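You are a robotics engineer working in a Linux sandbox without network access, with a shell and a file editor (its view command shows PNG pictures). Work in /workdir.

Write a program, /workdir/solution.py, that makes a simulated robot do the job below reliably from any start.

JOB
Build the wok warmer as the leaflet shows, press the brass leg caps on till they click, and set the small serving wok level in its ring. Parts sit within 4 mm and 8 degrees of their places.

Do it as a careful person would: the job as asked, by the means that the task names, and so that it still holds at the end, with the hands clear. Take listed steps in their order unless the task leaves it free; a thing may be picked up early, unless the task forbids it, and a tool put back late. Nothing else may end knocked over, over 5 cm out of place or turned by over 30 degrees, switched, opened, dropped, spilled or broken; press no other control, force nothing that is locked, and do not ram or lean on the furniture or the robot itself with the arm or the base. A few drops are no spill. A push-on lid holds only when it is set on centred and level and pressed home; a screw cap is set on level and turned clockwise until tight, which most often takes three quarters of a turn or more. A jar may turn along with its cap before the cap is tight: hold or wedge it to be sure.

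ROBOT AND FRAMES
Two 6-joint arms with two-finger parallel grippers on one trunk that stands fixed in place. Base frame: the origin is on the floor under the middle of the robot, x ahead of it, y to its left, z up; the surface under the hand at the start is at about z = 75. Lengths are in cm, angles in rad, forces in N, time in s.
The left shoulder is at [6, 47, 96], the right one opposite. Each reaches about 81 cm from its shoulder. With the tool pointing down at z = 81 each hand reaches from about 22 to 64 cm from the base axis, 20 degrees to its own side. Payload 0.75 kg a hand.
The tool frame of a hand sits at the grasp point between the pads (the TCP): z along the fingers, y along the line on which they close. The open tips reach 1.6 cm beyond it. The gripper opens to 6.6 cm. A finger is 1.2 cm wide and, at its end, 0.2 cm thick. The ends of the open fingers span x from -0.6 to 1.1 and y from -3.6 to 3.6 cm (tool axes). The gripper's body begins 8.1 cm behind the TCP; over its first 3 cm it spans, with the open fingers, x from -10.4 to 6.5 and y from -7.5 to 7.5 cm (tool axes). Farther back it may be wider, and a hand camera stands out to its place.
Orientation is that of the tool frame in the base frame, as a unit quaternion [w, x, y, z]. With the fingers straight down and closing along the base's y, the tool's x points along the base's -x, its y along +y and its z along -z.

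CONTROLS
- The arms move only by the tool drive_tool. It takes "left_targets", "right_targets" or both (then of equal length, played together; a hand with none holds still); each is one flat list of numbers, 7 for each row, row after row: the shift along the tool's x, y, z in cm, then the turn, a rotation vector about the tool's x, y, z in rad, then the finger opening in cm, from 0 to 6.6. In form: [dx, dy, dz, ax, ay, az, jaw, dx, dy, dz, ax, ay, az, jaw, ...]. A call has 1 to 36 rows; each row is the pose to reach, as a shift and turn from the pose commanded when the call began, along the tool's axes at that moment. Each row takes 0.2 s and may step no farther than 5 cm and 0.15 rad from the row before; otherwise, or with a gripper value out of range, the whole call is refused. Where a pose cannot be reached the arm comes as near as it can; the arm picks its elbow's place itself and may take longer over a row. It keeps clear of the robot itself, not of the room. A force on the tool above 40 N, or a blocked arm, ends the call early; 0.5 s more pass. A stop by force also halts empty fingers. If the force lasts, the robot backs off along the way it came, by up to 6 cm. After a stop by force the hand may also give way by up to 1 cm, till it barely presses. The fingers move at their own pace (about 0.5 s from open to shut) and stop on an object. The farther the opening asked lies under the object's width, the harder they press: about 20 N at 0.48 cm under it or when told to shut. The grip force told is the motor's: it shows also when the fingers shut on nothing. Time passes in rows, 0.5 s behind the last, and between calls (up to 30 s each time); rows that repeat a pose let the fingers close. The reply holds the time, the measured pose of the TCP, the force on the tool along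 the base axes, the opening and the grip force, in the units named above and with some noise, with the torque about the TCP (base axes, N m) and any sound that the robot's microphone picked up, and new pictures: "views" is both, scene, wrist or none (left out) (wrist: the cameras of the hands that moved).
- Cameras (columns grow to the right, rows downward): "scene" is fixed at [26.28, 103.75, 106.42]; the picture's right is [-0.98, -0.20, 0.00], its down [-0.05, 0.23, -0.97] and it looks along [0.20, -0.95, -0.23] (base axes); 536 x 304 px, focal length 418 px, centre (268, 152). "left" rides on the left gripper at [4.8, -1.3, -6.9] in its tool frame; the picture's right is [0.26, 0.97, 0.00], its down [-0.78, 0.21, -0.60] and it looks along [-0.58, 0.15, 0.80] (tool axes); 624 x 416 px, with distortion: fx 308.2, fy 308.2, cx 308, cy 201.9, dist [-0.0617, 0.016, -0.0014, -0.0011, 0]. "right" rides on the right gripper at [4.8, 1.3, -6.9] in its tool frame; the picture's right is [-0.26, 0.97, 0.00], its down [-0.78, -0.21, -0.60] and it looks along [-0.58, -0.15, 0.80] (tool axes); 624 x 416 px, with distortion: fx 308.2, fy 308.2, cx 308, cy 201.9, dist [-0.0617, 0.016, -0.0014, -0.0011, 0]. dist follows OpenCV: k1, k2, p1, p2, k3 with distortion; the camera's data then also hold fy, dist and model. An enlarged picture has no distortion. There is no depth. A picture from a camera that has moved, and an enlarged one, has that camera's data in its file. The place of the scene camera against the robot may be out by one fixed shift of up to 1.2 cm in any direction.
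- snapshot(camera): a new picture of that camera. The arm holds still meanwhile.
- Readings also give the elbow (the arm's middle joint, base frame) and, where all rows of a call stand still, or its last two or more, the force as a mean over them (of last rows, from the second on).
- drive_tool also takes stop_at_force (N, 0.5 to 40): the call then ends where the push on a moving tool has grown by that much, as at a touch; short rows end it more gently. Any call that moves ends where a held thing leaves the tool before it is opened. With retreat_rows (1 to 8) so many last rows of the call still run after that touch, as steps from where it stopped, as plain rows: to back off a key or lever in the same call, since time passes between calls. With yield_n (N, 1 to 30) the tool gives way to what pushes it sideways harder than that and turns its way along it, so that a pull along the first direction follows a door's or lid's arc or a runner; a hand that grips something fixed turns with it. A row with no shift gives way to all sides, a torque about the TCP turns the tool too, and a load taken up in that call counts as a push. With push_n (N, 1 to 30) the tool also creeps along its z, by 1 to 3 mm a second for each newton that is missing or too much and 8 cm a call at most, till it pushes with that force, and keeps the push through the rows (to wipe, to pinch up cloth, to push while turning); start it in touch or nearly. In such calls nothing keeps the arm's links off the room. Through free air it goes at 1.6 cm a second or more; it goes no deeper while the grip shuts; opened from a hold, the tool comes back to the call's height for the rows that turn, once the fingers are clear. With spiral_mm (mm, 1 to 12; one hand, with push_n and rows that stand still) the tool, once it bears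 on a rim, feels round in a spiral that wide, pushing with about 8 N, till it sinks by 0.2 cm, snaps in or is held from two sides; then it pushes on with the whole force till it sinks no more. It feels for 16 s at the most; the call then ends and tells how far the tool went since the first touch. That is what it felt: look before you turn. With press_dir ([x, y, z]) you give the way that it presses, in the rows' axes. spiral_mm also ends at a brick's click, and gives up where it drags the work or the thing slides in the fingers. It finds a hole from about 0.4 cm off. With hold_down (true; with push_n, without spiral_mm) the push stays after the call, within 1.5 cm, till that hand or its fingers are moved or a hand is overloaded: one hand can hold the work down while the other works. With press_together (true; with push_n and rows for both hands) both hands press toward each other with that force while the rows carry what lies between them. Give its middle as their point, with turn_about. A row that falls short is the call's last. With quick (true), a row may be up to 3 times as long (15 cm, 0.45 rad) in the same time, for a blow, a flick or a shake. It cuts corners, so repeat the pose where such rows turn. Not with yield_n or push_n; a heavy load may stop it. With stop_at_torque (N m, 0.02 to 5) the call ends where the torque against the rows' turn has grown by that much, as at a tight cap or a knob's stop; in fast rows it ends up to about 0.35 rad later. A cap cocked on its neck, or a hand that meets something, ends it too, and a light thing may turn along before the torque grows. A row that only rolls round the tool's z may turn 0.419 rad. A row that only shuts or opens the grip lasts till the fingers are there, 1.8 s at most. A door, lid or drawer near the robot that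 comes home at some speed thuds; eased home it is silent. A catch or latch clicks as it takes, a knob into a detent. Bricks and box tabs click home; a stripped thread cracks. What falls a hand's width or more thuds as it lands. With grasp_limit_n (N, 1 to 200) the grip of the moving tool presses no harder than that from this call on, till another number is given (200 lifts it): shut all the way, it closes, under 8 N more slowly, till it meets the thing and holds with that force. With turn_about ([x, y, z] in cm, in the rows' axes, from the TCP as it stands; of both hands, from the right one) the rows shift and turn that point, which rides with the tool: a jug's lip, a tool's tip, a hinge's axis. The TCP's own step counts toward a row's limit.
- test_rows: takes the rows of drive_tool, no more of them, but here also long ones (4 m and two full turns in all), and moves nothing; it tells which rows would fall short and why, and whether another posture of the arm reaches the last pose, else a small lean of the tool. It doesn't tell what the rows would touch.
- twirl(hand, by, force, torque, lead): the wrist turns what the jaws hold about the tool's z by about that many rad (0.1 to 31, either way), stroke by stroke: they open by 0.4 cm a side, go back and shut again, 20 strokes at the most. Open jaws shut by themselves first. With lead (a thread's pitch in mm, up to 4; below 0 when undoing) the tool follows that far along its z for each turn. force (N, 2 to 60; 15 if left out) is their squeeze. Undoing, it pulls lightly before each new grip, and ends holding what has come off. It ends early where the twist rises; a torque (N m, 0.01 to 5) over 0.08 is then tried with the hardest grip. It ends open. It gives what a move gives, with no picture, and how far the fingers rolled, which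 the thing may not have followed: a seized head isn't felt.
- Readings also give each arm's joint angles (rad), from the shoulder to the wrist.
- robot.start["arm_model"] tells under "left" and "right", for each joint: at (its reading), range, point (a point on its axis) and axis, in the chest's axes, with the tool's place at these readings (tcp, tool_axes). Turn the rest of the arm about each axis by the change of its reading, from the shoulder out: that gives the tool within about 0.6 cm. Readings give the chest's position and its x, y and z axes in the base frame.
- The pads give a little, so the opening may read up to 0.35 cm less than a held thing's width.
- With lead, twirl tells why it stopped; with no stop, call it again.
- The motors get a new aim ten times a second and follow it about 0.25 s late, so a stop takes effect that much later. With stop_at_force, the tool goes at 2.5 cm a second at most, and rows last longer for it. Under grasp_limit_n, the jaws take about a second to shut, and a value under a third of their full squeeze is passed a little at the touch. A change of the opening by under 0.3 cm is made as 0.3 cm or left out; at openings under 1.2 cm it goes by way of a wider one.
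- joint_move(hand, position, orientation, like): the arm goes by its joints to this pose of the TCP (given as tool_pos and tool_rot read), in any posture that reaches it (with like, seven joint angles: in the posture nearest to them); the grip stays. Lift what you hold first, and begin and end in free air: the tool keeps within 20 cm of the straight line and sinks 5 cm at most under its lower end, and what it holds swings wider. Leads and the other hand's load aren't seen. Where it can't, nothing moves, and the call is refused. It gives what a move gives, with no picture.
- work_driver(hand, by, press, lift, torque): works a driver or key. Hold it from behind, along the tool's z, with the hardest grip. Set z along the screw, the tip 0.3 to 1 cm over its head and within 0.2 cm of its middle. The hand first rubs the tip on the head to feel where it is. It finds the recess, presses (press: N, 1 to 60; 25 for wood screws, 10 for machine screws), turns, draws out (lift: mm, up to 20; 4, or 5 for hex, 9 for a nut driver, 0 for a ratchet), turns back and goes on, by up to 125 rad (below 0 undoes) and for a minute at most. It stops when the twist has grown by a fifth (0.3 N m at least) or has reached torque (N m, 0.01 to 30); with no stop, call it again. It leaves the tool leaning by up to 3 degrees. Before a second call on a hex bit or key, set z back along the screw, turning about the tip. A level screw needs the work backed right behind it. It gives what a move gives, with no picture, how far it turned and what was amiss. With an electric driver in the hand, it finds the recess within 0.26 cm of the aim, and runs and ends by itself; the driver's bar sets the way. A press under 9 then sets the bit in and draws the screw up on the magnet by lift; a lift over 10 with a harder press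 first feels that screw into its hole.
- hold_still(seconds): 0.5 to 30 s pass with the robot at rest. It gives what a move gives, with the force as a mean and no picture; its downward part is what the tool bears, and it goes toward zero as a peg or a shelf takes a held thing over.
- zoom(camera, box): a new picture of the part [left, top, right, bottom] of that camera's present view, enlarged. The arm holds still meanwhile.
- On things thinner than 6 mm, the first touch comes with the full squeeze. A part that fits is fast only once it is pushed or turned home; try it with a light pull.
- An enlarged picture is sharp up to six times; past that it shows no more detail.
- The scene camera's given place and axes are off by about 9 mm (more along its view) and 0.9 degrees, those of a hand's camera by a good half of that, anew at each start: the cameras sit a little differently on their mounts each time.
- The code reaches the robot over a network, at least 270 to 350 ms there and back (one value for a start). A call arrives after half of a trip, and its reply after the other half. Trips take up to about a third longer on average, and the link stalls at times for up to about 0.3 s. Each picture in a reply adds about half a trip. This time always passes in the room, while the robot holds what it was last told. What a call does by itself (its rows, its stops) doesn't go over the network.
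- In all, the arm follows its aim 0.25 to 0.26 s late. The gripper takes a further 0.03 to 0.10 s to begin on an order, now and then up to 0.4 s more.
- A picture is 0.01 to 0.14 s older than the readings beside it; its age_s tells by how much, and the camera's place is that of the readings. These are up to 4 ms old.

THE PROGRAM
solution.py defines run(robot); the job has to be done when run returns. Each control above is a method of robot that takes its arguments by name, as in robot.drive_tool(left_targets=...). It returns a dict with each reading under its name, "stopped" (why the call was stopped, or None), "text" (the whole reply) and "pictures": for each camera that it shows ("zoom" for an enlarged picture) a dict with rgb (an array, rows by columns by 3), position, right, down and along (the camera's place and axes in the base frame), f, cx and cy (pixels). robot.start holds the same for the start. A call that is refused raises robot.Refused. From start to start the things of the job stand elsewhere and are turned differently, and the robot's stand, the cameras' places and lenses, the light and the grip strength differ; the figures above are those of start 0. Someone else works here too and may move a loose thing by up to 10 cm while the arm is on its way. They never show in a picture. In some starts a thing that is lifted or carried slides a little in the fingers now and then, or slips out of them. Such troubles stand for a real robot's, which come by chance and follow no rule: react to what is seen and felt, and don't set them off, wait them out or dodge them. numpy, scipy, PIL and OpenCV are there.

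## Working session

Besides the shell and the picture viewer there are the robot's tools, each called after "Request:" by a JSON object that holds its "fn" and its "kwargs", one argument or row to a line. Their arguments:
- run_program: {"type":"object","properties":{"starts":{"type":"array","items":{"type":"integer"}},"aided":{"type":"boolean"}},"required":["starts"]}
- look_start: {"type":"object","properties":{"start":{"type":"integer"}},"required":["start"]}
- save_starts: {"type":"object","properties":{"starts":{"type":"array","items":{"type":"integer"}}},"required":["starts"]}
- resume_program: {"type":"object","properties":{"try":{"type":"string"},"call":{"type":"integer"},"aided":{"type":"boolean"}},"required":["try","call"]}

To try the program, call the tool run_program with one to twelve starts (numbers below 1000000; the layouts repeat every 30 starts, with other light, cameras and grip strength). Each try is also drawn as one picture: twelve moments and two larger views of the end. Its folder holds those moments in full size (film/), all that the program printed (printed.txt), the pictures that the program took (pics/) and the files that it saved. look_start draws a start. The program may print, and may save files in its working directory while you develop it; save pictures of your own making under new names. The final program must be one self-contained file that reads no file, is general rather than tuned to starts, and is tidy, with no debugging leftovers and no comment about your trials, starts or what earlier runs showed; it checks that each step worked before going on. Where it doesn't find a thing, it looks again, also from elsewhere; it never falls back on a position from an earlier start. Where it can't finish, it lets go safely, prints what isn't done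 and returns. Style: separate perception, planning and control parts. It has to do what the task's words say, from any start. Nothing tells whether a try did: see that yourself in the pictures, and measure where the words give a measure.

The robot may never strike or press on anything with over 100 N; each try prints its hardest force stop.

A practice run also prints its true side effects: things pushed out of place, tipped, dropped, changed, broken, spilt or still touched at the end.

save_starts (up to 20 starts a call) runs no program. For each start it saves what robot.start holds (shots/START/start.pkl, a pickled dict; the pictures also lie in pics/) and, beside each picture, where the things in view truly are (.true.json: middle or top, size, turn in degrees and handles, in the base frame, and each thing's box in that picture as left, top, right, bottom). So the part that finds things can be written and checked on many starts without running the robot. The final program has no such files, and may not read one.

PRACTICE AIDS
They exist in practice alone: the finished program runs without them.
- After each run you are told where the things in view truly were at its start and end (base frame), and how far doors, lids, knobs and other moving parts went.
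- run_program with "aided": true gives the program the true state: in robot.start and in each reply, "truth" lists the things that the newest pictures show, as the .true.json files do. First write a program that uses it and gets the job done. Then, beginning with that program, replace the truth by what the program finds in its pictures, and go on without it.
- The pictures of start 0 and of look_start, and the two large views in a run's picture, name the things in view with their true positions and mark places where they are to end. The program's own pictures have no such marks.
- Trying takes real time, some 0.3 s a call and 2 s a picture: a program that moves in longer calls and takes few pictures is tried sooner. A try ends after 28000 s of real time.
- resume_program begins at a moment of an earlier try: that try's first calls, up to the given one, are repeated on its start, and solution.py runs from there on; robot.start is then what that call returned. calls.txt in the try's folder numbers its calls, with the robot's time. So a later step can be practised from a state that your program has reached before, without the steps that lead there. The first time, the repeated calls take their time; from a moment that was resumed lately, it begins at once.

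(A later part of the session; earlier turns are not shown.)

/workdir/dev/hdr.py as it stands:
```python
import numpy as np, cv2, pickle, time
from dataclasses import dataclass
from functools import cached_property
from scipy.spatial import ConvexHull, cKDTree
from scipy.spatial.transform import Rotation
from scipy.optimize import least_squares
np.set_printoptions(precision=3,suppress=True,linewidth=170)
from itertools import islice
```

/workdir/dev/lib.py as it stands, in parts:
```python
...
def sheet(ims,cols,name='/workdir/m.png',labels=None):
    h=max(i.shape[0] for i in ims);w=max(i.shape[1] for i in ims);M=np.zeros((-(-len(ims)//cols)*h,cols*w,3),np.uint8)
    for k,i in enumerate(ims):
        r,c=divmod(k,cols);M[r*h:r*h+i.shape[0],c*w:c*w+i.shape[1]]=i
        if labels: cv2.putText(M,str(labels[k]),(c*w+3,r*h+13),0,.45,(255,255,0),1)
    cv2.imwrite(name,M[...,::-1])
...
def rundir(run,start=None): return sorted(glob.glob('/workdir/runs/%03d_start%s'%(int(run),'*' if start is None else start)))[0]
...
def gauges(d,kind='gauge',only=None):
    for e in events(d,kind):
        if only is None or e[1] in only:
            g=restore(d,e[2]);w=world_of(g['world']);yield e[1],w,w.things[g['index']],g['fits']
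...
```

```bash
cd /workdir; cat src/80_worker.py src/90_job.py; cat dev/t3.py
```

```text
# ----------------------------------------------------------------------------
# Control: taking parts, setting them in, pressing caps and drawing the base
# ----------------------------------------------------------------------------

def fits_grip(arm, width):
    """Whether the fingers stand as they do on something this wide."""
    return max(width - 0.45, 0.08) < arm.opening < width + 0.3


def is_at(thing, place, height=0.33):
    miss = difference(thing.pose, like(place.pose, thing.pose, thing.shape))
    return np.linalg.norm(miss[:2]) < 0.38 and -0.33 < miss[2] < height and np.linalg.norm(miss[3:]) < 0.11


class Worker:
    """Carries out the planner's moves, checking each of them."""

    TIPS = np.array([Hand.TIP_X, 0.0, Hand.TIP_Z - 0.5])

    def __init__(self, rig, world, scout, inspector):
        self.rig, self.world, self.scout, self.inspector = rig, world, scout, inspector

    def enter(self, arm, T, way, least):
        """Takes the hand to a pose in the clear, at least so far from T along `way`."""
        for last_try in (False, True):
            router = Router(self.world, arm)
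            spare = min(balls_gap(arm_balls(arm.chain, arm.chain.joints(pose(d * way) @ T)), router.other) for d in (0, least))
            path = router.route(router.doorway(T, way, least)) if spare > 3 or last_try else None
            if path:
                return arm.move(path)
            if last_try:
                raise Trouble(f"the {arm.side} arm finds no way")
            self.scout.park(self.rig.other(arm))

    def leave(self, arm, way, least):
        arm.slide(Router(self.world, arm).doorway(arm.pose, way, least))

    def face(self, arm, T, opening):
        """Brings the open hand to just behind the pose T."""
        arm.jaw = opening
        self.enter(arm, T, -T[:3, 2], Options.BACK)
        arm.slide(T @ shift(z=-Options.BACK))

    def clasp(self, arm, T, width):
        """Goes on to the pose T and shuts the hand on something this wide."""
        arm.slide(T @ shift(z=-2.4))
        arm.settle(T @ shift(z=-1.7), self.TIPS)
        arm.creep(T @ shift(z=-0.8), self.TIPS)
        arm.creep(T, self.TIPS, free=False)
        if np.linalg.norm(apply(arm.pose, self.TIPS) - apply(T, self.TIPS)) > 0.4:
            self.leave(arm, -T[:3, 2], Options.BACK)
            raise Trouble("a finger has met something")
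        opening = arm.jaw
        arm.grip(0)
        if not fits_grip(arm, width):
            self.let_go(arm, opening)
            raise Trouble("the fingers have shut on the wrong thing")

    def let_go(self, arm, opening):
        arm.relax()
        arm.grip(opening)
        self.world.hold = None
        self.leave(arm, -arm.pose[:3, 2], Options.BACK)

    def draw(self, drag):
        """Slides the base over the table by one of its sockets."""
        arm, base = drag.arm, self.world.base
        grip = inverse(base.pose) @ drag.start
        self.scout.park(self.rig.other(arm))
        self.face(arm, drag.start, SOCKET_GRIPS.opening)
        fit = self.world.fit_base(self.rig.look(arm), base.pose, freedom(0.3, 0.01))
        if fit.support < 0.38:
            raise Lost(base)
        self.clasp(arm, fit.pose @ grip, SOCKET_GRIPS.width)
        origin, force, gone = arm.pose, 9.0, 0.0
        while gone < drag.length - 0.8 and force < 30 and arm.opening > 1.5:
            spin = turn_z(yaw_of(arm.pose) - yaw_of(origin))
            ahead = pose(origin[:3, 3] + (gone + 0.5) * drag.way, (spin @ origin)[:3, :3])
            if arm.push(ahead, force * drag.way):
                break
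            step = (arm.pose[:3, 3] - origin[:3, 3]) @ drag.way - gone
            gone, force = gone + step, force + (2 if step < 0.7 else -1.5 if step > 1.5 else 0)
        self.world.place_base(pose((arm.pose - origin)[:3, 3] * (1, 1, 0)) @ base.pose)
        base.lost = True
        self.let_go(arm, SOCKET_GRIPS.opening)

    def take(self, move):
        arm, thing, grips = move.arm, move.thing, GRIPS[move.thing.shape]
        self.face(arm, move.start, grips.opening)
        believed = thing.pose
        self.inspector.inspect(arm, thing)
        start = like(thing.pose, believed, thing.shape) @ inverse(believed) @ move.start
        self.clasp(arm, start, grips.width)
        racked = thing.shape in (LEG, PLATE) and tilt_of(thing.pose) < 0.5
        self.world.hold = Hold(arm, thing, inverse(start) @ thing.pose, Place(thing.pose, 1.2 * racked))
        arm.slide(raised(arm.pose, 1.6), pace=0.15)
        self.leave(arm, UP, 1.5)

    def feel(self):
        """Makes sure that the held part is still between the fingers."""
        hold = self.world.hold
        hold.follow()
        if not fits_grip(hold.arm, GRIPS[hold.thing.shape].width):
            raise Trouble(f"the {hold.thing.shape.name} has slipped")

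    def watch(self, place, anew):
        hold, end = self.world.hold, self.tool_at(place)
        self.inspector.watch(self.rig.other(hold.arm), hold.thing, end @ hold.in_hand, end, anew)

    def measure(self, place, looseness, thorough=False):
        """Finds out how the part sits in the hand. Over the base the other hand looks too; from two sides if `thorough`."""
        self.feel()
        hold = self.world.hold
        arm, thing, watcher = hold.arm, hold.thing, self.rig.other(hold.arm)
        earlier = []
        if thorough and place.base:
            earlier, then = [self.inspector.overview(watcher, thing)], arm.pose
            self.watch(place, anew=True)
        views = [self.rig.look(arm)]
        if place.base:
            views += [self.inspector.overview(watcher, thing)] + earlier
            self.inspector.anchor(views)
        for view in earlier:
            view.correct(arm.pose @ inverse(then))
        hold.follow()
        twists = freedom((0.25, 0.2, 0.25), (0.03, 0.08, 0.03), arm.pose, pivot=apply(arm.pose, self.TIPS), origin=thing.pose[:3, 3])
        if self.inspector.gauge(thing, views, looseness * twists).support < 0.35:
            if place.base:
                raise Trouble(f"the {thing.shape.name} can't be made out in the hand")
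            hold.follow()
        hold.in_hand = inverse(arm.pose) @ thing.pose

    def tool_at(self, place):
        """The tool pose that has the held part at its place; where room is short, the part may stay a little aslant."""
        hold = self.world.hold
        arm, thing, obstacles = hold.arm, hold.thing, self.world.obstacles(hold.thing)
        goal = like(place.pose, thing.pose, thing.shape)
        slant = np.cross(goal[:3, 2], thing.pose[:3, 2])
        slant *= min(1, min(0.12, 0.3 / thing.shape.size) / (np.linalg.norm(slant) + 1e-9))
        for share in (0, 0.5, 1):
            T = twisted(goal, np.r_[0, 0, 0, share * slant]) @ inverse(hold.in_hand)
            if arm.chain.slack(T) > -0.03 and obstacles.hand(T, arm.opening) > -0.1:
                return T
        raise Trouble(f"the {thing.shape.name} sits badly in the hand")

    def lower(self, place, hover, heights=()):
        """Brings the part exactly to `hover` over its place, then down by steps; tells how high the hand stays."""
        hold, end = self.world.hold, self.tool_at(place)
        arm, point, lever = hold.arm, hold.in_hand[:3, 3], max(3.3, hold.thing.shape.size)
        if hover:
            arm.settle(raised(end, hover), point, lever)
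        for height in heights:
            arm.creep(raised(end, height), point, lever, free=height > place.mouth)
        return (apply(arm.pose, point) - apply(end, point))[2]

    def line_up(self, place):
        """Brings the part to just over its place."""
        arm, end = self.world.hold.arm, self.tool_at(place)
        arm.slide(raised(end, max(arm.pose[2, 3] - end[2, 3], place.mouth + 1.8)))
        arm.slide(raised(end, place.mouth + 1.3))
        self.lower(place, place.mouth + 0.75)

    def thread(self, place):
        """Lowers the part a little way into its counterpart; tells whether all of its underside has gone in."""
        self.measure(place, 0.5, thorough=True)
        self.lower(place, place.mouth + 0.4, place.mouth + np.array([0.12, -0.2, -0.55]))
        self.measure(place, 0.4)
        thing = self.world.hold.thing
        underside = thing.cloud[thing.shape.cloud[:, 2] < 0.05]
        return apply(inverse(place.pose), underside)[:, 2].max() < place.mouth - 0.15 and is_at(thing, place, place.mouth)

    def seat(self, place):
        """Takes the part down the rest of the way; tells whether the hand got there. A cap slides down its pin by itself."""
        arm, end = self.world.hold.arm, self.tool_at(place)
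        if self.world.hold.thing.shape is CAP and place.base:
            return self.lower(place, None, [0.3]) < 0.7
        height = self.lower(place, None, [-0.1])
        for force in (3, 7):
            if height > 0.12:
                arm.push(end, -force * UP)
                height = self.lower(place, None)
        return height < 0.3

    def lift(self, height):
        arm = self.world.hold.arm
        arm.relax()
        arm.slide(raised(arm.pose, height), pace=0.15)

    def insert(self, place):
        for _ in range(3):
            self.measure(place, 1.0)
            self.line_up(place)
            if self.thread(place) and self.seat(place):
                return
            self.lift(place.mouth + 1.8 - self.lower(place, None))
        raise Trouble(f"the {self.world.hold.thing.shape.name} does not go in")

    def deliver(self, move):
        """Sets the held part down at the place of the move."""
        hold, place = self.world.hold, move.place
        arm, thing = hold.arm, hold.thing
        hold.deliveries += 1
        self.feel()
        self.enter(arm, move.end, UP, place.mouth + 2.5)
        self.feel()
        if place.base:
            self.watch(place, anew=False)
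        if place.mouth:
            self.insert(place)
        else:
            self.line_up(place)
            self.lower(place, None, [0.3, -0.1])
        hold.follow()
        self.let_go(arm, GRIPS[thing.shape].release)

    def check(self, move):
        """Makes sure that the part has stayed in its place without the hand."""
        thing = move.thing
        views = [self.rig.look(move.arm), self.inspector.overview(self.rig.other(move.arm), thing)]
        self.inspector.anchor(views)
        if self.inspector.gauge(thing, views, freedom(0.15, 0.03)).support < 0.4:
            raise Lost(thing)
        if not is_at(thing, move.place):
            raise Trouble(f"the {thing.shape.name} has not stayed in its place")
        thing.pose, thing.mounted = like(move.place.pose, thing.pose, thing.shape), True

    def press(self, arm, T):
        """Presses down with the shut fingertips from the tool pose T, ever harder, until it clicks."""
        world, tip, clicks = self.world, np.array([Hand.TIP_X, 0.0, Hand.TIP_Z]), self.rig.clicks
        self.face(arm, T, 0.0)
        fit = world.fit_base(self.rig.look(arm), world.base.pose, Inspector.ASTRAY)
        if fit.support < 0.4:
            raise Lost(world.base)
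        T = fit.pose @ inverse(world.base.pose) @ T
        arm.slide(raised(T, 1.3))
        arm.settle(raised(T, 0.7), tip)
        for height in (0.3, -0.1):
            arm.creep(raised(T, height), tip, free=False)
        target = apply(T, tip)
        for force in range(4, 29, 3):
            drift = apply(arm.pose, tip) - target
            if self.rig.clicks > clicks or np.linalg.norm(drift) > 0.8:
                break
            T = shift(-0.7 * drift[0], -0.7 * drift[1]) @ T
            if arm.push(T, -force * UP):
                break
        arm.relax()
        self.leave(arm, UP, 2.0)

    def back_off(self):
        """Takes a hand that has run into trouble up into the clear, and notes if it has lost its part."""
        hold = self.world.hold
        hold.arm.relax()
        self.leave(hold.arm, UP, 1.5)
        if not fits_grip(hold.arm, GRIPS[hold.thing.shape].width):
            self.world.hold, hold.thing.lost = None, True
# ----------------------------------------------------------------------------
# The job
# ----------------------------------------------------------------------------

class Unfinished(Exception):
    """A step has failed time after time."""


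class Job:
    TRIES = 10

    def __init__(self, robot):
        self.rig, self.world = Rig(robot), World()
        self.scout = Scout(self.rig, self.world)
        self.inspector = Inspector(self.rig, self.world, self.scout)
        self.planner = Planner(self.rig, self.world)
        self.worker = Worker(self.rig, self.world, self.scout, self.inspector)
        self.setbacks = 0

    def persist(self, step, *arguments):
        """Repeats a step until it has gone through, each time setting right first what the last try has left."""
        for self.setbacks in range(self.TRIES):
            try:
                self.set_right()
                return step(*arguments)
            except (Trouble, self.rig.robot.Refused) as trouble:
                reason = self.note(trouble)
        raise Unfinished(reason)

    def note(self, trouble):
        return str(trouble)

    def set_right(self):
        """Takes a loaded hand into the clear and finds what is lost."""
        world = self.world
        if world.hold:
            self.worker.back_off()
        if world.base and world.base.lost:
            self.calibrate(self.rig.other(world.hold.arm) if world.hold else self.inspector.nearest_arm(world.base.centre), 0)
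        for thing in [thing for thing in world.things if thing.lost]:
            world.things.remove(thing)
            self.inspector.find(thing.shape, thing.centre, len(world.all_of(thing.shape)) + 1)

    def calibrate(self, arm, count):
        self.scout.park(self.rig.other(arm))
        self.scout.calibrate(arm, count)

    def survey(self):
        self.scout.park(self.rig.left)
        self.world.forget_parts()
        views, centre = self.scout.survey(), self.world.boards[0].centre
        if not self.inspector.confirm(CAP, views, centre, PARTS_BOARD.half + 11, 4):
            self.inspector.find(CAP, centre, 4)

    def bring_base_near(self):
        for _ in range(4):
            drag = self.planner.drag(self.setbacks)
            if drag is None or self.setbacks > 3:
                return
            self.worker.draw(drag)
            self.scout.seek_base(drag.arm)

    def get_ready(self):
        left, right = self.rig.arms
        for arm, count in ((left, 8), (right, 7), (left, 0)):
            self.persist(self.calibrate, arm, count)
        self.persist(self.survey)
        self.persist(self.bring_base_near)
        for arm, count in ((left, 0), (right, 4)):
            self.persist(self.calibrate, arm, count)

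    def next_move(self, shape, place):
        if not self.world.loose(shape):
            self.inspector.find(shape, self.world.boards[shape in (RING, WOK)].centre, len(self.world.all_of(shape)) + 1)
        for thing in self.world.loose(shape):
            if not thing.studied and tilt_of(thing.pose) > 0.1 and not self.inspector.study(thing):
                raise Lost(thing)
        moves = [self.planner.transfer(thing, place, self.setbacks) for thing in self.world.loose(shape)]
        if not any(moves):
            raise Trouble(f"no hand can bring a {shape.name} to its place")
        return min(filter(None, moves), key=lambda move: move.cost)

    def mount(self, shape, place):
        for _ in range(3):
            hold = self.world.hold
            if hold:
                move = self.planner.outlet(hold, [place] * (hold.deliveries < 2))
            else:
                move = self.next_move(shape, place)
                self.worker.take(move)
            self.worker.deliver(move)
            if move.place is place:
                self.worker.check(move)
                return move.thing
        raise Trouble(f"the {shape.name} gets no nearer to its place")

    def press(self, cap, clicks):
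        self.worker.press(*self.planner.press(cap, self.setbacks))
        if self.rig.clicks == clicks:
            raise Trouble("a cap has not clicked")

    def build(self):
        for shape in DESIGN:
            for place in self.planner.places(shape):
                if self.planner.is_vacant(place, shape):
                    clicks = self.rig.clicks
                    thing = self.persist(self.mount, shape, place)
                    if shape is CAP:
                        self.persist(self.press, thing, clicks)

    def finish(self):
        for arm in self.rig.arms:
            self.scout.park(arm)


def run(robot):
    job = Job(robot)
    job.get_ready()
    job.build()
    job.finish()
_trace(Calibration,'add',lambda r,s,c,q,f:'%s surprise %.1f sup %.2f seen %.2f base %s'%(c.side,r,f.support,f.seen,_p(s.base_pose())))
_trace(Rig,'look'); _trace(Rig,'enlarge')
def _world(w): return dict(things=[(_NAMES[id(t.shape)],t.pose,t.mounted) for t in w.things],boards=[b.pose for b in w.boards],clutter=w.clutter,front=w.front,back=w.back,right=w.right,left=w.left)
def _d(a,b): d=difference(a,b); return np.r_[d[:3],np.degrees(d[3:])]
_CTX=dict(fits=None,place=None)
_fit_shape=fit_shape
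def fit_shape(shape,views,guess,twists,solids=()):
    f=_fit_shape(shape,views,guess,twists,solids)
    if _CTX['fits'] is not None: _CTX['fits'].append((shape,views,guess,twists,f))
    return f
def _fits(owner,name):
    f0=getattr(owner,name)
    def g(s,*a,**k):
        _CTX['fits']=[]; th=([x for x in a if isinstance(x,Thing)]+[s.world.base])[0]; was=th.pose
        try: return f0(s,*a,**k)
        finally:
            F=_CTX['fits']; _CTX['fits']=None
            if name=='study': F=sorted(F,key=lambda x:-x[4].support-0.2*np.log(x[4].count))[:1]
            if name!='anchor': _log(name,world=_world(s.world),index=s.world.things.index(th),fits=[dict(views=v,guess=g_,twists=tw,pose=f.pose,support=f.support) for sh,v,g_,tw,f in F[:1]])
            if name=='anchor': _CTX['anchor']=' '.join('%.2f/%d%s'%(f.support,f.count,_d(f.pose,was)[[0,1,2,5]]) for *_,f in F)+(' BASE MOVED' if th.pose is not was else '')
            else:
                extra='off place %s'%_d(th.pose,like(_CTX['place'].pose,th.pose,th.shape)) if name=='gauge' and _CTX['place'] else _p(th.pose)
                _say(' ',name,*['%.2f'%f.support for *_,f in F],'moved',_d(th.pose,was),extra,'|',_CTX.pop('anchor',''))
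    setattr(owner,name,g)
for _n in('inspect','study','gauge','anchor'): _fits(Inspector,_n)
def _before(owner,name,show):
    f0=getattr(owner,name)
    def g(*a,**k): show(*a,**k); return f0(*a,**k)
    setattr(owner,name,g)
def _take(s,m): _log('take',world=_world(s.world),move=m); _say('TAKE',m.thing.shape.name,m.arm.side,_p(m.thing.pose),'pitch %.0f/%.0f cost %.1f'%(180-np.degrees(tilt_of(m.start)),180-np.degrees(tilt_of(m.end)),m.cost),'to',_p(m.place.pose))
_before(Worker,'take',_take)
_before(Worker,'deliver',lambda s,m:(_CTX.update(place=m.place),s.world.hold.deliveries and _say('AGAIN to',_p(m.place.pose))))
_before(Worker,'draw',lambda s,d:_say('DRAW',d.arm.side,d.way,d.length))
_before(Inspector,'find',lambda s,sh,n,c:_say('FIND',sh.name,n,c))
_before(Job,'note',lambda s,t:_say('TROUBLE',t,'|',*['%s:%d'%(f.name,f.lineno) for f in traceback.extract_tb(t.__traceback__) if f.name!='g'][-4:]))
_trace(Worker,'clasp',lambda r,s,a,T,w:'width %.2f off %s'%(a.opening,_d(a.pose,T)),keep=False)
_trace(Worker,'seat',lambda r,s,p:'%s hand off %s force %s'%(r,_off(s,p),s.world.hold.arm.force),keep=False)
_trace(Worker,'thread',lambda r,s,p:r,keep=False)
_trace(Worker,'lower',lambda r,s,p,h,hs=():'hand off %s'%_off(s,p) if len(hs)>1 else '-',keep=False)
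def _off(s,p): h=s.world.hold; T=h.arm.pose@h.in_hand; return _d(T,like(p.pose,T,h.thing.shape))
_before(Worker,'press',lambda s,a,T:_say('PRESS',a.side,'pitch %.0f'%(180-np.degrees(tilt_of(T)))))
_trace(Arm,'push',lambda r,s,T,f:'-' if f[2]==0 or s.opening>0.1 else '%s tip %s force %s'%(f[2],apply(s.pose,[.35,0,1.63]),s.force),keep=False)
_trace(Job,'survey',lambda r,s:(_log('world',**_world(s.world)),len(s.world.things))[1],keep=False)
def _save(job,name):
    c=job.scout.calibration
    pickle.dump(dict(world=_world(job.world),studied=[t.studied for t in job.world.things],cal=(c.state,c.prior,c.covariance,[(s[0].side,*s[1:]) for s in c.sightings]),
        arms=[(a.aim,a.way,a.jaw,a.chain.given_mount,a.chain.shoulder) for a in job.rig.arms],relief=job.scout.relief,start=_plain({k:v for k,v in job.rig.robot.start.items() if k!='truth'})),open(name,'wb'))
def _load(robot,name):
    S=pickle.load(open(name,'rb'));now=robot.start;robot.start=S['start']
    for p in robot.start['pictures'].values(): p['rgb']=np.zeros((416,624,3),np.uint8)
    job=Job(robot);w=job.world;W=S['world'];G=globals()
    w.things=[Thing(G[n],T,m,st) for (n,T,m),st in zip(W['things'],S['studied'])];w.base=w.things[0];w.boards=[Thing(b,T) for b,T in zip((PARTS_BOARD,WOK_BOARD),W['boards'])]
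    for k in('clutter','front','back','right','left'): setattr(w,k,W[k])
    w.unknown_top=TABLE;c=job.scout.calibration;c.state,c.prior,c.covariance=S['cal'][:3];c.sightings=[(getattr(job.rig,s[0]).chain,*s[1:]) for s in S['cal'][3]];job.scout.relief=S['relief']
    for k,(a,v) in enumerate(zip(job.rig.arms,S['arms'])): a.aim,a.way,a.jaw=v[:3];a.chain.set_errors(c.state[18*k:18*k+18]);a.read(now)
    return job
def _mark(s,shape,place):
    if not s.world.hold: _save(s,'state_%d.pkl'%_STATE['n']); _say('STATE',shape.name)
_before(Job,'mount',_mark)
_RESUME=None
def run(robot):
    robot=_Recorder(robot); note='done'
    job=_load(robot,_RESUME) if _RESUME else Job(robot)
    try:
        if not _RESUME: job.get_ready()
        job.build(); job.finish()
    except Exception: note=traceback.format_exc()[-200:]; _say(traceback.format_exc())
    _log('end',world=_world(job.world))
    print(note,sum(t.mounted for t in job.world.things),'cpu %.0f'%time.process_time())
```

```bash
cd /workdir/dev; cat q7.py; cat gv.py; cat lib.py; cat lg.sh; ./lg.sh 23 3 . 170 | tail -40
```

```text
from pairs import *
np.set_printoptions(precision=3,suppress=True,linewidth=200)
def single(S,D,keep=False):
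    sup=[];gap=[]
    for e in D:
        c=[]
        for j,v in enumerate(e['views']):
            if v.meta['name']=='zoom' and len(e['views'])>2: pass
            T=e.setdefault('T',{}).get(j,e['pose'])
            f=fit_shape(S,[v],T,freedom(.2,.04,pivot=apply(T,S.middle),origin=T[:3,3]),e['solids'])
            if keep: e['T'][j]=f.pose
            sup.append(f.support);c.append(apply(f.pose,S.middle))
        R=np.array([unit(x-v.eye)*np.linalg.norm(x-v.eye) for x,v in zip(c,e['views'])])[-2:]
        gap.append(np.linalg.lstsq(np.c_[R[0],-R[1]],c[-1]-c[-2],rcond=None)[0])
    return np.mean(sup),np.median(gap,0)*100,np.percentile(gap,[20,80],axis=0).T*100
def tune(make,p,steps,D,rounds=2):
    p=dict(p);single(make(**p),D,True);best,gap,_=single(make(**p),D,True);print('start %.3f'%best,gap)
    for r in range(rounds):
        for k,s in steps.items():
            s=s/(1+r*.6);v=[single(make(**{**p,k:p[k]+d*s}),D)[0] for d in(-1,1)];a=(v[0]+v[1])/2-best;b=(v[1]-v[0])/2
            x=np.clip(-b/(2*a),-1.5,1.5) if a<0 else np.sign(b)*1.0
            q={**p,k:round(float(p[k]+x*s),3)};new=single(make(**q),D)[0]
            if new>best-.002: p=q;best=single(make(**p),D,True)[0]
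            print('  ',k,np.round([v[0],v[1]],3),'->',p[k],'%.3f'%best,flush=True)
    print(p,single(make(**p),D,True));return p
def show(S,D,size=400,n=5):
    sheet([marked(v,[(S,e['T'][j],e['solids'])],apply(e['T'][j],S.middle),S.size*1.15,size) for k in(-2,-1) for e in D[1::len(D)//n+1][:n] for j,v in [list(enumerate(e['views']))[k]]],len(D[1::len(D)//n+1][:n]))
if __name__=='__main__':
    D=pairs(CELL,(17,18,19),.45)[::2]
    def make(r,top,bev,bz,dot):
        s=Cell('c',BLUE,(0,0),(r-bev,0),(r,bz),(top,3.4),(0,3.4));s.DOT=dot;return s
    p=tune(make,dict(r=2.45,top=2.45,bev=.1,bz=.1,dot=.84),dict(r=.03,top=.03,dot=.02,bev=.05,bz=.05),D);show(make(**p),D)
from lib import *
run,s=sys.argv[1:3];only=list(map(int,sys.argv[3].split(',')));half=float(sys.argv[4]) if len(sys.argv)>4 else 9;size=int(sys.argv[5]) if len(sys.argv)>5 else 480
ims=[];L=[]
for kind in('gauge','inspect','study'):
  for n,w,th,F in gauges(rundir(run,s),kind,only=only):
    loose=[x for t in w.things if not t.mounted for x in t.solids]
    for v in F[0]['views']:
        ims.append(marked(v,[(w.assembly(),w.base.pose,loose),(th.shape,th.pose,w.solids(th))],th.centre,half,size));L.append(n)
sheet(ims,min(len(ims),2000//size),labels=L)
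import glob,sys,os
exec(open('/workdir/dev/hdr.py').read())
for _f in sorted(glob.glob('/workdir/src/[1-9]*.py')): exec(compile(open(_f).read(),_f,'exec'))
def overlay(view,items,scale=1,crop=None,gamma=.7,solids=()):
    im=(255*(view.rgb/255.)**gamma).astype(np.uint8);o=np.zeros(2)
    if crop is not None:
        P=np.vstack([view.project(apply(T,s.outline(apply(inverse(T),view.eye))[:,:3])) for s,T in items[:1]])
        c=(P.max(0)+P.min(0))/2;h=(P.max(0)-P.min(0)).max()*.6+4;scale=crop/2/h;o=c-h;size=(crop,crop)
    else: size=tuple((view.size*scale).astype(int))
    im=cv2.warpAffine(im,np.array([[scale,0,-o[0]*scale],[0,scale,-o[1]*scale]]),size,flags=cv2.INTER_CUBIC)
    for k,(s,T) in enumerate(items):
        X=apply(T,s.outline(apply(inverse(T),view.eye))[:,:3]);X=X[view.shows(X,solids)]
        for u in (view.project(X)-o)*scale: cv2.circle(im,tuple(np.round(u*8).astype(int)),8,[(255,0,0),(0,255,0),(0,255,255)][k%3],-1,cv2.LINE_AA,3)
    return im
def sheet(ims,cols,name='/workdir/m.png',labels=None):
    h=max(i.shape[0] for i in ims);w=max(i.shape[1] for i in ims);M=np.zeros((-(-len(ims)//cols)*h,cols*w,3),np.uint8)
    for k,i in enumerate(ims):
        r,c=divmod(k,cols);M[r*h:r*h+i.shape[0],c*w:c*w+i.shape[1]]=i
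        if labels: cv2.putText(M,str(labels[k]),(c*w+3,r*h+13),0,.45,(255,255,0),1)
    cv2.imwrite(name,M[...,::-1])
def old_view(e):
    hands=[]
    for side,T in e['tools'].items():
        hands+=moved(e['T']@inverse(e['mount']),Hand.fingers(e['widths'][side])) if side==e['side'] else moved(T,Hand.solids(e['widths'][side]))
    return View(e['pic'],e['T'],hands)
def load(run): return pickle.load(open(glob.glob('/workdir/runs/%s*'%run)[0]+'/log.pkl','rb'))
import json,functools
def rundir(run,start=None): return sorted(glob.glob('/workdir/runs/%03d_start%s'%(int(run),'*' if start is None else start)))[0]
@functools.lru_cache(None)
def _picfiles(d): return [f for f in sorted(glob.glob(d+'/pics/*.png'),key=lambda f:int(os.path.basename(f).split('_')[0])) if not os.path.basename(f).startswith('000_')][0 if glob.glob(d+'/pics/000_*') else 1:]
def picture(d,meta):
    f=d+'/pics/000_%s.png'%meta['name'] if meta['index']<0 else _picfiles(d)[meta['index']]
    assert meta['name'] in os.path.basename(f),(f,meta['name'])
    return dict(meta,rgb=np.ascontiguousarray(cv2.imread(f)[...,::-1]))
def restore(d,o):
    if isinstance(o,list): return [restore(d,v) for v in o]
    if not isinstance(o,dict): return o
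    k=o.get('@')
    if k=='shape': return globals().get(o['name'])
    if k=='solid':
        if o['key'] is None: return None
        n,i=o['key']; return [Hand.FINGER,*Hand.BODY,Hand.CAMERA][i] if n=='hand' else globals()[n].solids[i][1]
    if k=='view':
        h=restore(d,o['hands']); v=View(picture(d,o['meta']),o['camera'],h[:2],h[2:],o['margin']); v.meta=o['meta']; v.play=o.get('play',v.play); return v
    if k=='data': return globals()[o['cls']](**restore(d,o['fields']))
    return {a:restore(d,b) for a,b in o.items()}
def events(d,*kinds):
    out=[]
    with open(d+'/log.pkl','rb') as f:
        while True:
            try: e=pickle.load(f)
            except (EOFError,pickle.UnpicklingError): return out
            if not kinds or e[0] in kinds: out.append(e)
def P(T): return 'xyz %s tilt %.1f yaw %.1f'%(T[:3,3].round(2),np.degrees(tilt_of(T)),np.degrees(yaw_of(T)))
def world_of(W):
    w=World();G=globals();w.things=[Thing(G[n],T,m) for n,T,m in W['things']];w.base=w.things[0]
    w.boards=[Thing(b,T) for b,T in zip((PARTS_BOARD,WOK_BOARD),W['boards'])];w.clutter,w.front,w.back,w.unknown_top=W['clutter'],W['front'],W['back'],TABLE
    w.right,w.left=W.get('right',-65),W.get('left',65)
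    return w
def gauges(d,kind='gauge',only=None):
    for e in events(d,kind):
        if only is None or e[1] in only:
            g=restore(d,e[2]);w=world_of(g['world']);yield e[1],w,w.things[g['index']],g['fits']
def crop(im,view,centre,half,size):
    c=view.project(centre);h=half*view.focal/np.linalg.norm(centre-view.eye);k=size/2/h
    return cv2.warpAffine(im,np.array([[k,0,size/2-c[0]*k],[0,k,size/2-c[1]*k]]),(size,size),flags=cv2.INTER_CUBIC),lambda u:(u-c)*k+size/2
def marked(view,items,centre,half,size,gamma=.7):
    """items: (shape, pose, solids); matched edge points green, others red"""
    im,f=crop((255*(view.rgb/255.)**gamma).astype(np.uint8),view,centre,half,size)
    for k,(s,T,sol) in enumerate(items):
        m=Matches(s,T,freedom(.01,.001),1,view,sol)
        if not len(m.pixels): continue
        c=(m.strengths*np.exp(-.5*(m.offsets/m.tolerance[:,None])**2)).max(1)
        for u,v in zip(f(m.pixels),c): cv2.circle(im,tuple(np.round(u*8).astype(int)),8,((0,255,0),(0,255,255))[k%2] if v>.4 else ((255,0,0),(255,0,255))[k%2],-1,cv2.LINE_AA,3)
    return im
#!/bin/bash
# usage: lg.sh RUN START [grep pattern]
sed 's/ cpu.*//; s/  */ /g; s/\[ /[/g' /workdir/runs/$(printf %03d $((10#$1)))_start$2/log.txt | grep -E "^\[" | grep -E "${3:-.}" | cut -c1-${4:-175}
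[0 0s] STATE leg cap
[0 0s] TAKE leg cap right xyz [42.36 -22.39 76.52] tilt 85.7 yaw -149.2 pitch 36/50 cost 6.0 to xyz [33.71 -0.37 84.32] tilt 0.3 yaw -79.8
[3 1680s] inspect 0.87 moved [-0.05 -0.06 -0.01 -0.69 -0.4 -0.08] xyz [42.31 -22.45 76.51] tilt 86.5 yaw -149.3 | 
[10 1691s] clasp width 1.45 off [0.04 -0.03 -0. -0.04 -0.19 0.05]
[16 1705s] gauge 0.76 moved [0.06 -0.15 -0.07 -1.16 -0.34 -0.83] off place [-0.01 -0.18 3.2 -1.45 -0.33 0. ] | 0.66/210[0. 0.1 0.06 0.37] 0.61/524[0.07 0. 0.15 0.22]
[24 1721s] gauge 0.68 moved [-0.02 0.02 0.01 0.5 0.36 0.35] off place [-0.03 0.02 1.52 0.47 0.52 0. ] | 0.67/213[-0.01 0.09 0.06 0.22] 0.60/350[0.13 -0.04 0.2 0.58] 0.60/
[28 1728s] lower hand off [-0.09 -0.06 0.58 0.53 0.61 0. ]
[30 1729s] gauge 0.67 moved [0.03 -0.01 -0.01 -0.05 0.03 0.01] off place [-0.05 -0.05 0.57 0.48 0.63 0. ] | 0.64/188[-0. 0. 0.08 0.3 ] 0.60/325[0.11 -0.08 0.18 0.56]
[30 1729s] thread True
[31 1732s] seat True hand off [-0.17 -0.06 0.27 0.18 0.71 -0. ] force [-2.9 -2.5 1.9]
[36 1738s] gauge 0.72 moved [0.1 -0. -0.17 -0.03 -1.26 -0.22] off place [-0.08 -0.07 0.1 0.15 -0.56 -0. ] | 0.64/231[0.07 -0.05 0.1 0.67] 0.62/318[0.15 -0.03 0.19 0.61]
[36 1738s] PRESS left pitch 0
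[48 1764s] push -4.0 tip [33.8 -0.18 85.93] force [-6.1 9.7 2.1]
[49 1766s] push -7.0 tip [33.71 -0.01 85.87] force [-1.6 3.5 8.7]
[50 1768s] push -10.0 tip [33.94 -0.24 85.88] force [-4.9 7.5 9.1]
[51 1770s] TEXT heard: snap
[51 1770s] push -13.0 tip [33.85 -0.25 85.75] force [1.7 -2.6 16.8]
[53 1772s] STATE wok
[53 1772s] TAKE wok left xyz [58.06 34.29 75.29] tilt 0.2 yaw 90.9 pitch 27/28 cost 1.8 to xyz [38.16 6.02 82.93] tilt 0.3 yaw -79.8
[56 1778s] inspect 0.68 moved [-0.17 -0.02 -0.06 0.26 -0.05 3.43] xyz [57.89 34.27 75.23] tilt 0.1 yaw 94.3 | 
[63 1790s] clasp width 0.38 off [0.11 0.05 0.08 0.36 -0.06 -0.39]
[69 1804s] gauge 0.40 0.50 0.47 moved [-0.44 -0.25 -0.82 -4.02 2.43 1.89] off place [-0.59 -0.23 2.73 -2.94 1.73 1.43] | 0.50/129[-0.06 0.01 0.08 -0.48] 0.53/469[-0.02 -0
[78 1816s] gauge 0.47 0.47 0.47 moved [-0.02 0.07 0.02 0.13 0.21 0.23] off place [-0.03 0.26 2.1 0.8 -0.08 0.37] | 0.55/119[0.01 0. 0.01 -0.25] 0.50/410[-0.02 -0.11 0.08 
[84 1827s] lower hand off [-0.01 0.01 1.02 0.19 -0.01 -0.06]
[86 1828s] gauge 0.49 0.49 0.45 moved [0.03 -0.05 -0.04 0.27 0.29 -0.41] off place [0.02 -0.03 0.97 0.47 0.28 -0.47] | 0.55/115[-0.02 0.01 0.04 -0.27] 0.51/365[-0.01 -0.1
[86 1828s] thread True
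[87 1831s] seat True hand off [-0.02 0.02 0.1 0.12 -0.02 0.14] force [-0.7 2.8 -0.4]
[92 1837s] gauge 0.53 0.54 0.48 moved [-0.29 -0.05 -0.3 -1.08 1.7 1.86] off place [-0.31 -0.02 -0.2 -0.96 1.68 1.99] | 0.64/114[0.02 -0.01 0.06 -0.06] 0.52/328[-0.01 -0.1
```

```bash
cd /workdir/dev; cat pairs.py; cat > _t.py <<'E'
from lib import *
d=rundir(23,3)
ims=[]
for n,w,th,F in gauges(d,'gauge',only=[69,78,92]):
    v=F[0]['views'][-1]
    print(n,v.size,v.focal,v.eye)
    ims.append(cv2.resize((255*(v.rgb/255.)**.7).astype(np.uint8),None,fx=1.6,fy=1.6,interpolation=cv2.INTER_CUBIC))
    if n==69: ims.append(cv2.resize((255*(F[0]['views'][0].rgb/255.)**.7).astype(np.uint8),None,fx=1.6,fy=1.6,interpolation=cv2.INTER_CUBIC))
sheet(ims,2)
E
python _t.py
```

```text
from lib import *
# collects gauge view pairs, anchored on the base, for shape tuning
def pairs(shape,runs,least=0.35):
    out=[]
    for d in sorted(sum([glob.glob('/workdir/runs/%03d_start*'%r) for r in runs],[])):
        name=[k for k,v in globals().items() if v is shape][0]
        only=[e[1] for e in events(d,'gauge') if e[2]['world']['things'][e[2]['index']][0]==name and len(e[2]['fits'])>=3]
        for n,w,th,F in gauges(d,only=only):
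            if max(f['support'] for f in F[-2:])<least: continue
            V=F[-1]['views'];I=[]
            for v in V:
                if v.meta['name']=='zoom': I.append(np.diag([400]*3+[1e5]*3));continue
                tw=freedom(.2,.008);f=w.fit_base(v,w.base.pose,tw)
                if f.support>.3: v.correct(w.base.pose@inverse(f.pose))
                C=np.linalg.inv(f.information*(f.support>.3)+np.linalg.inv(tw@tw.T))+np.diag([.02]*3+[.001]*3)**2
                A=transfer(w.base.pose[:3,3],th.pose[:3,3]);I.append(np.linalg.inv(A@C@A.T))
            out.append(dict(tag=(os.path.basename(d),n),views=V,info=I,pose=th.pose,solids=w.solids(th),world=w,thing=th))
    return out
def surveyed(shape,runs,per=2):
    out=[]
    for d in sorted(sum([glob.glob('/workdir/runs/%03d_start*'%r) for r in runs],[])):
        E=events(d,'look','world');W=[e for e in E if e[0]=='world']
        if not W: continue
        w=world_of(W[0][2]);th=w.all_of(shape)[0];V=[restore(d,e[2]['result']) for e in E if e[0]=='look' and W[0][1]-50<e[1]<=W[0][1] and e[2]['result']['meta']['name']=='left']
        V=sorted(V,key=lambda v:-v.shows(th.cloud[::9]).mean()**2/np.linalg.norm(v.eye-th.centre))[:per]
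        out.append(dict(tag=(os.path.basename(d),0),views=V,pose=th.pose,solids=w.solids(th),world=w,thing=th))
    return out
69 [624 414] 440.2 [ 52.171 -14.219  93.048]
78 [624 414] 474.1 [ 52.207 -14.21   93.015]
92 [624 414] 546.5 [ 52.378 -14.689  93.75 ]
```

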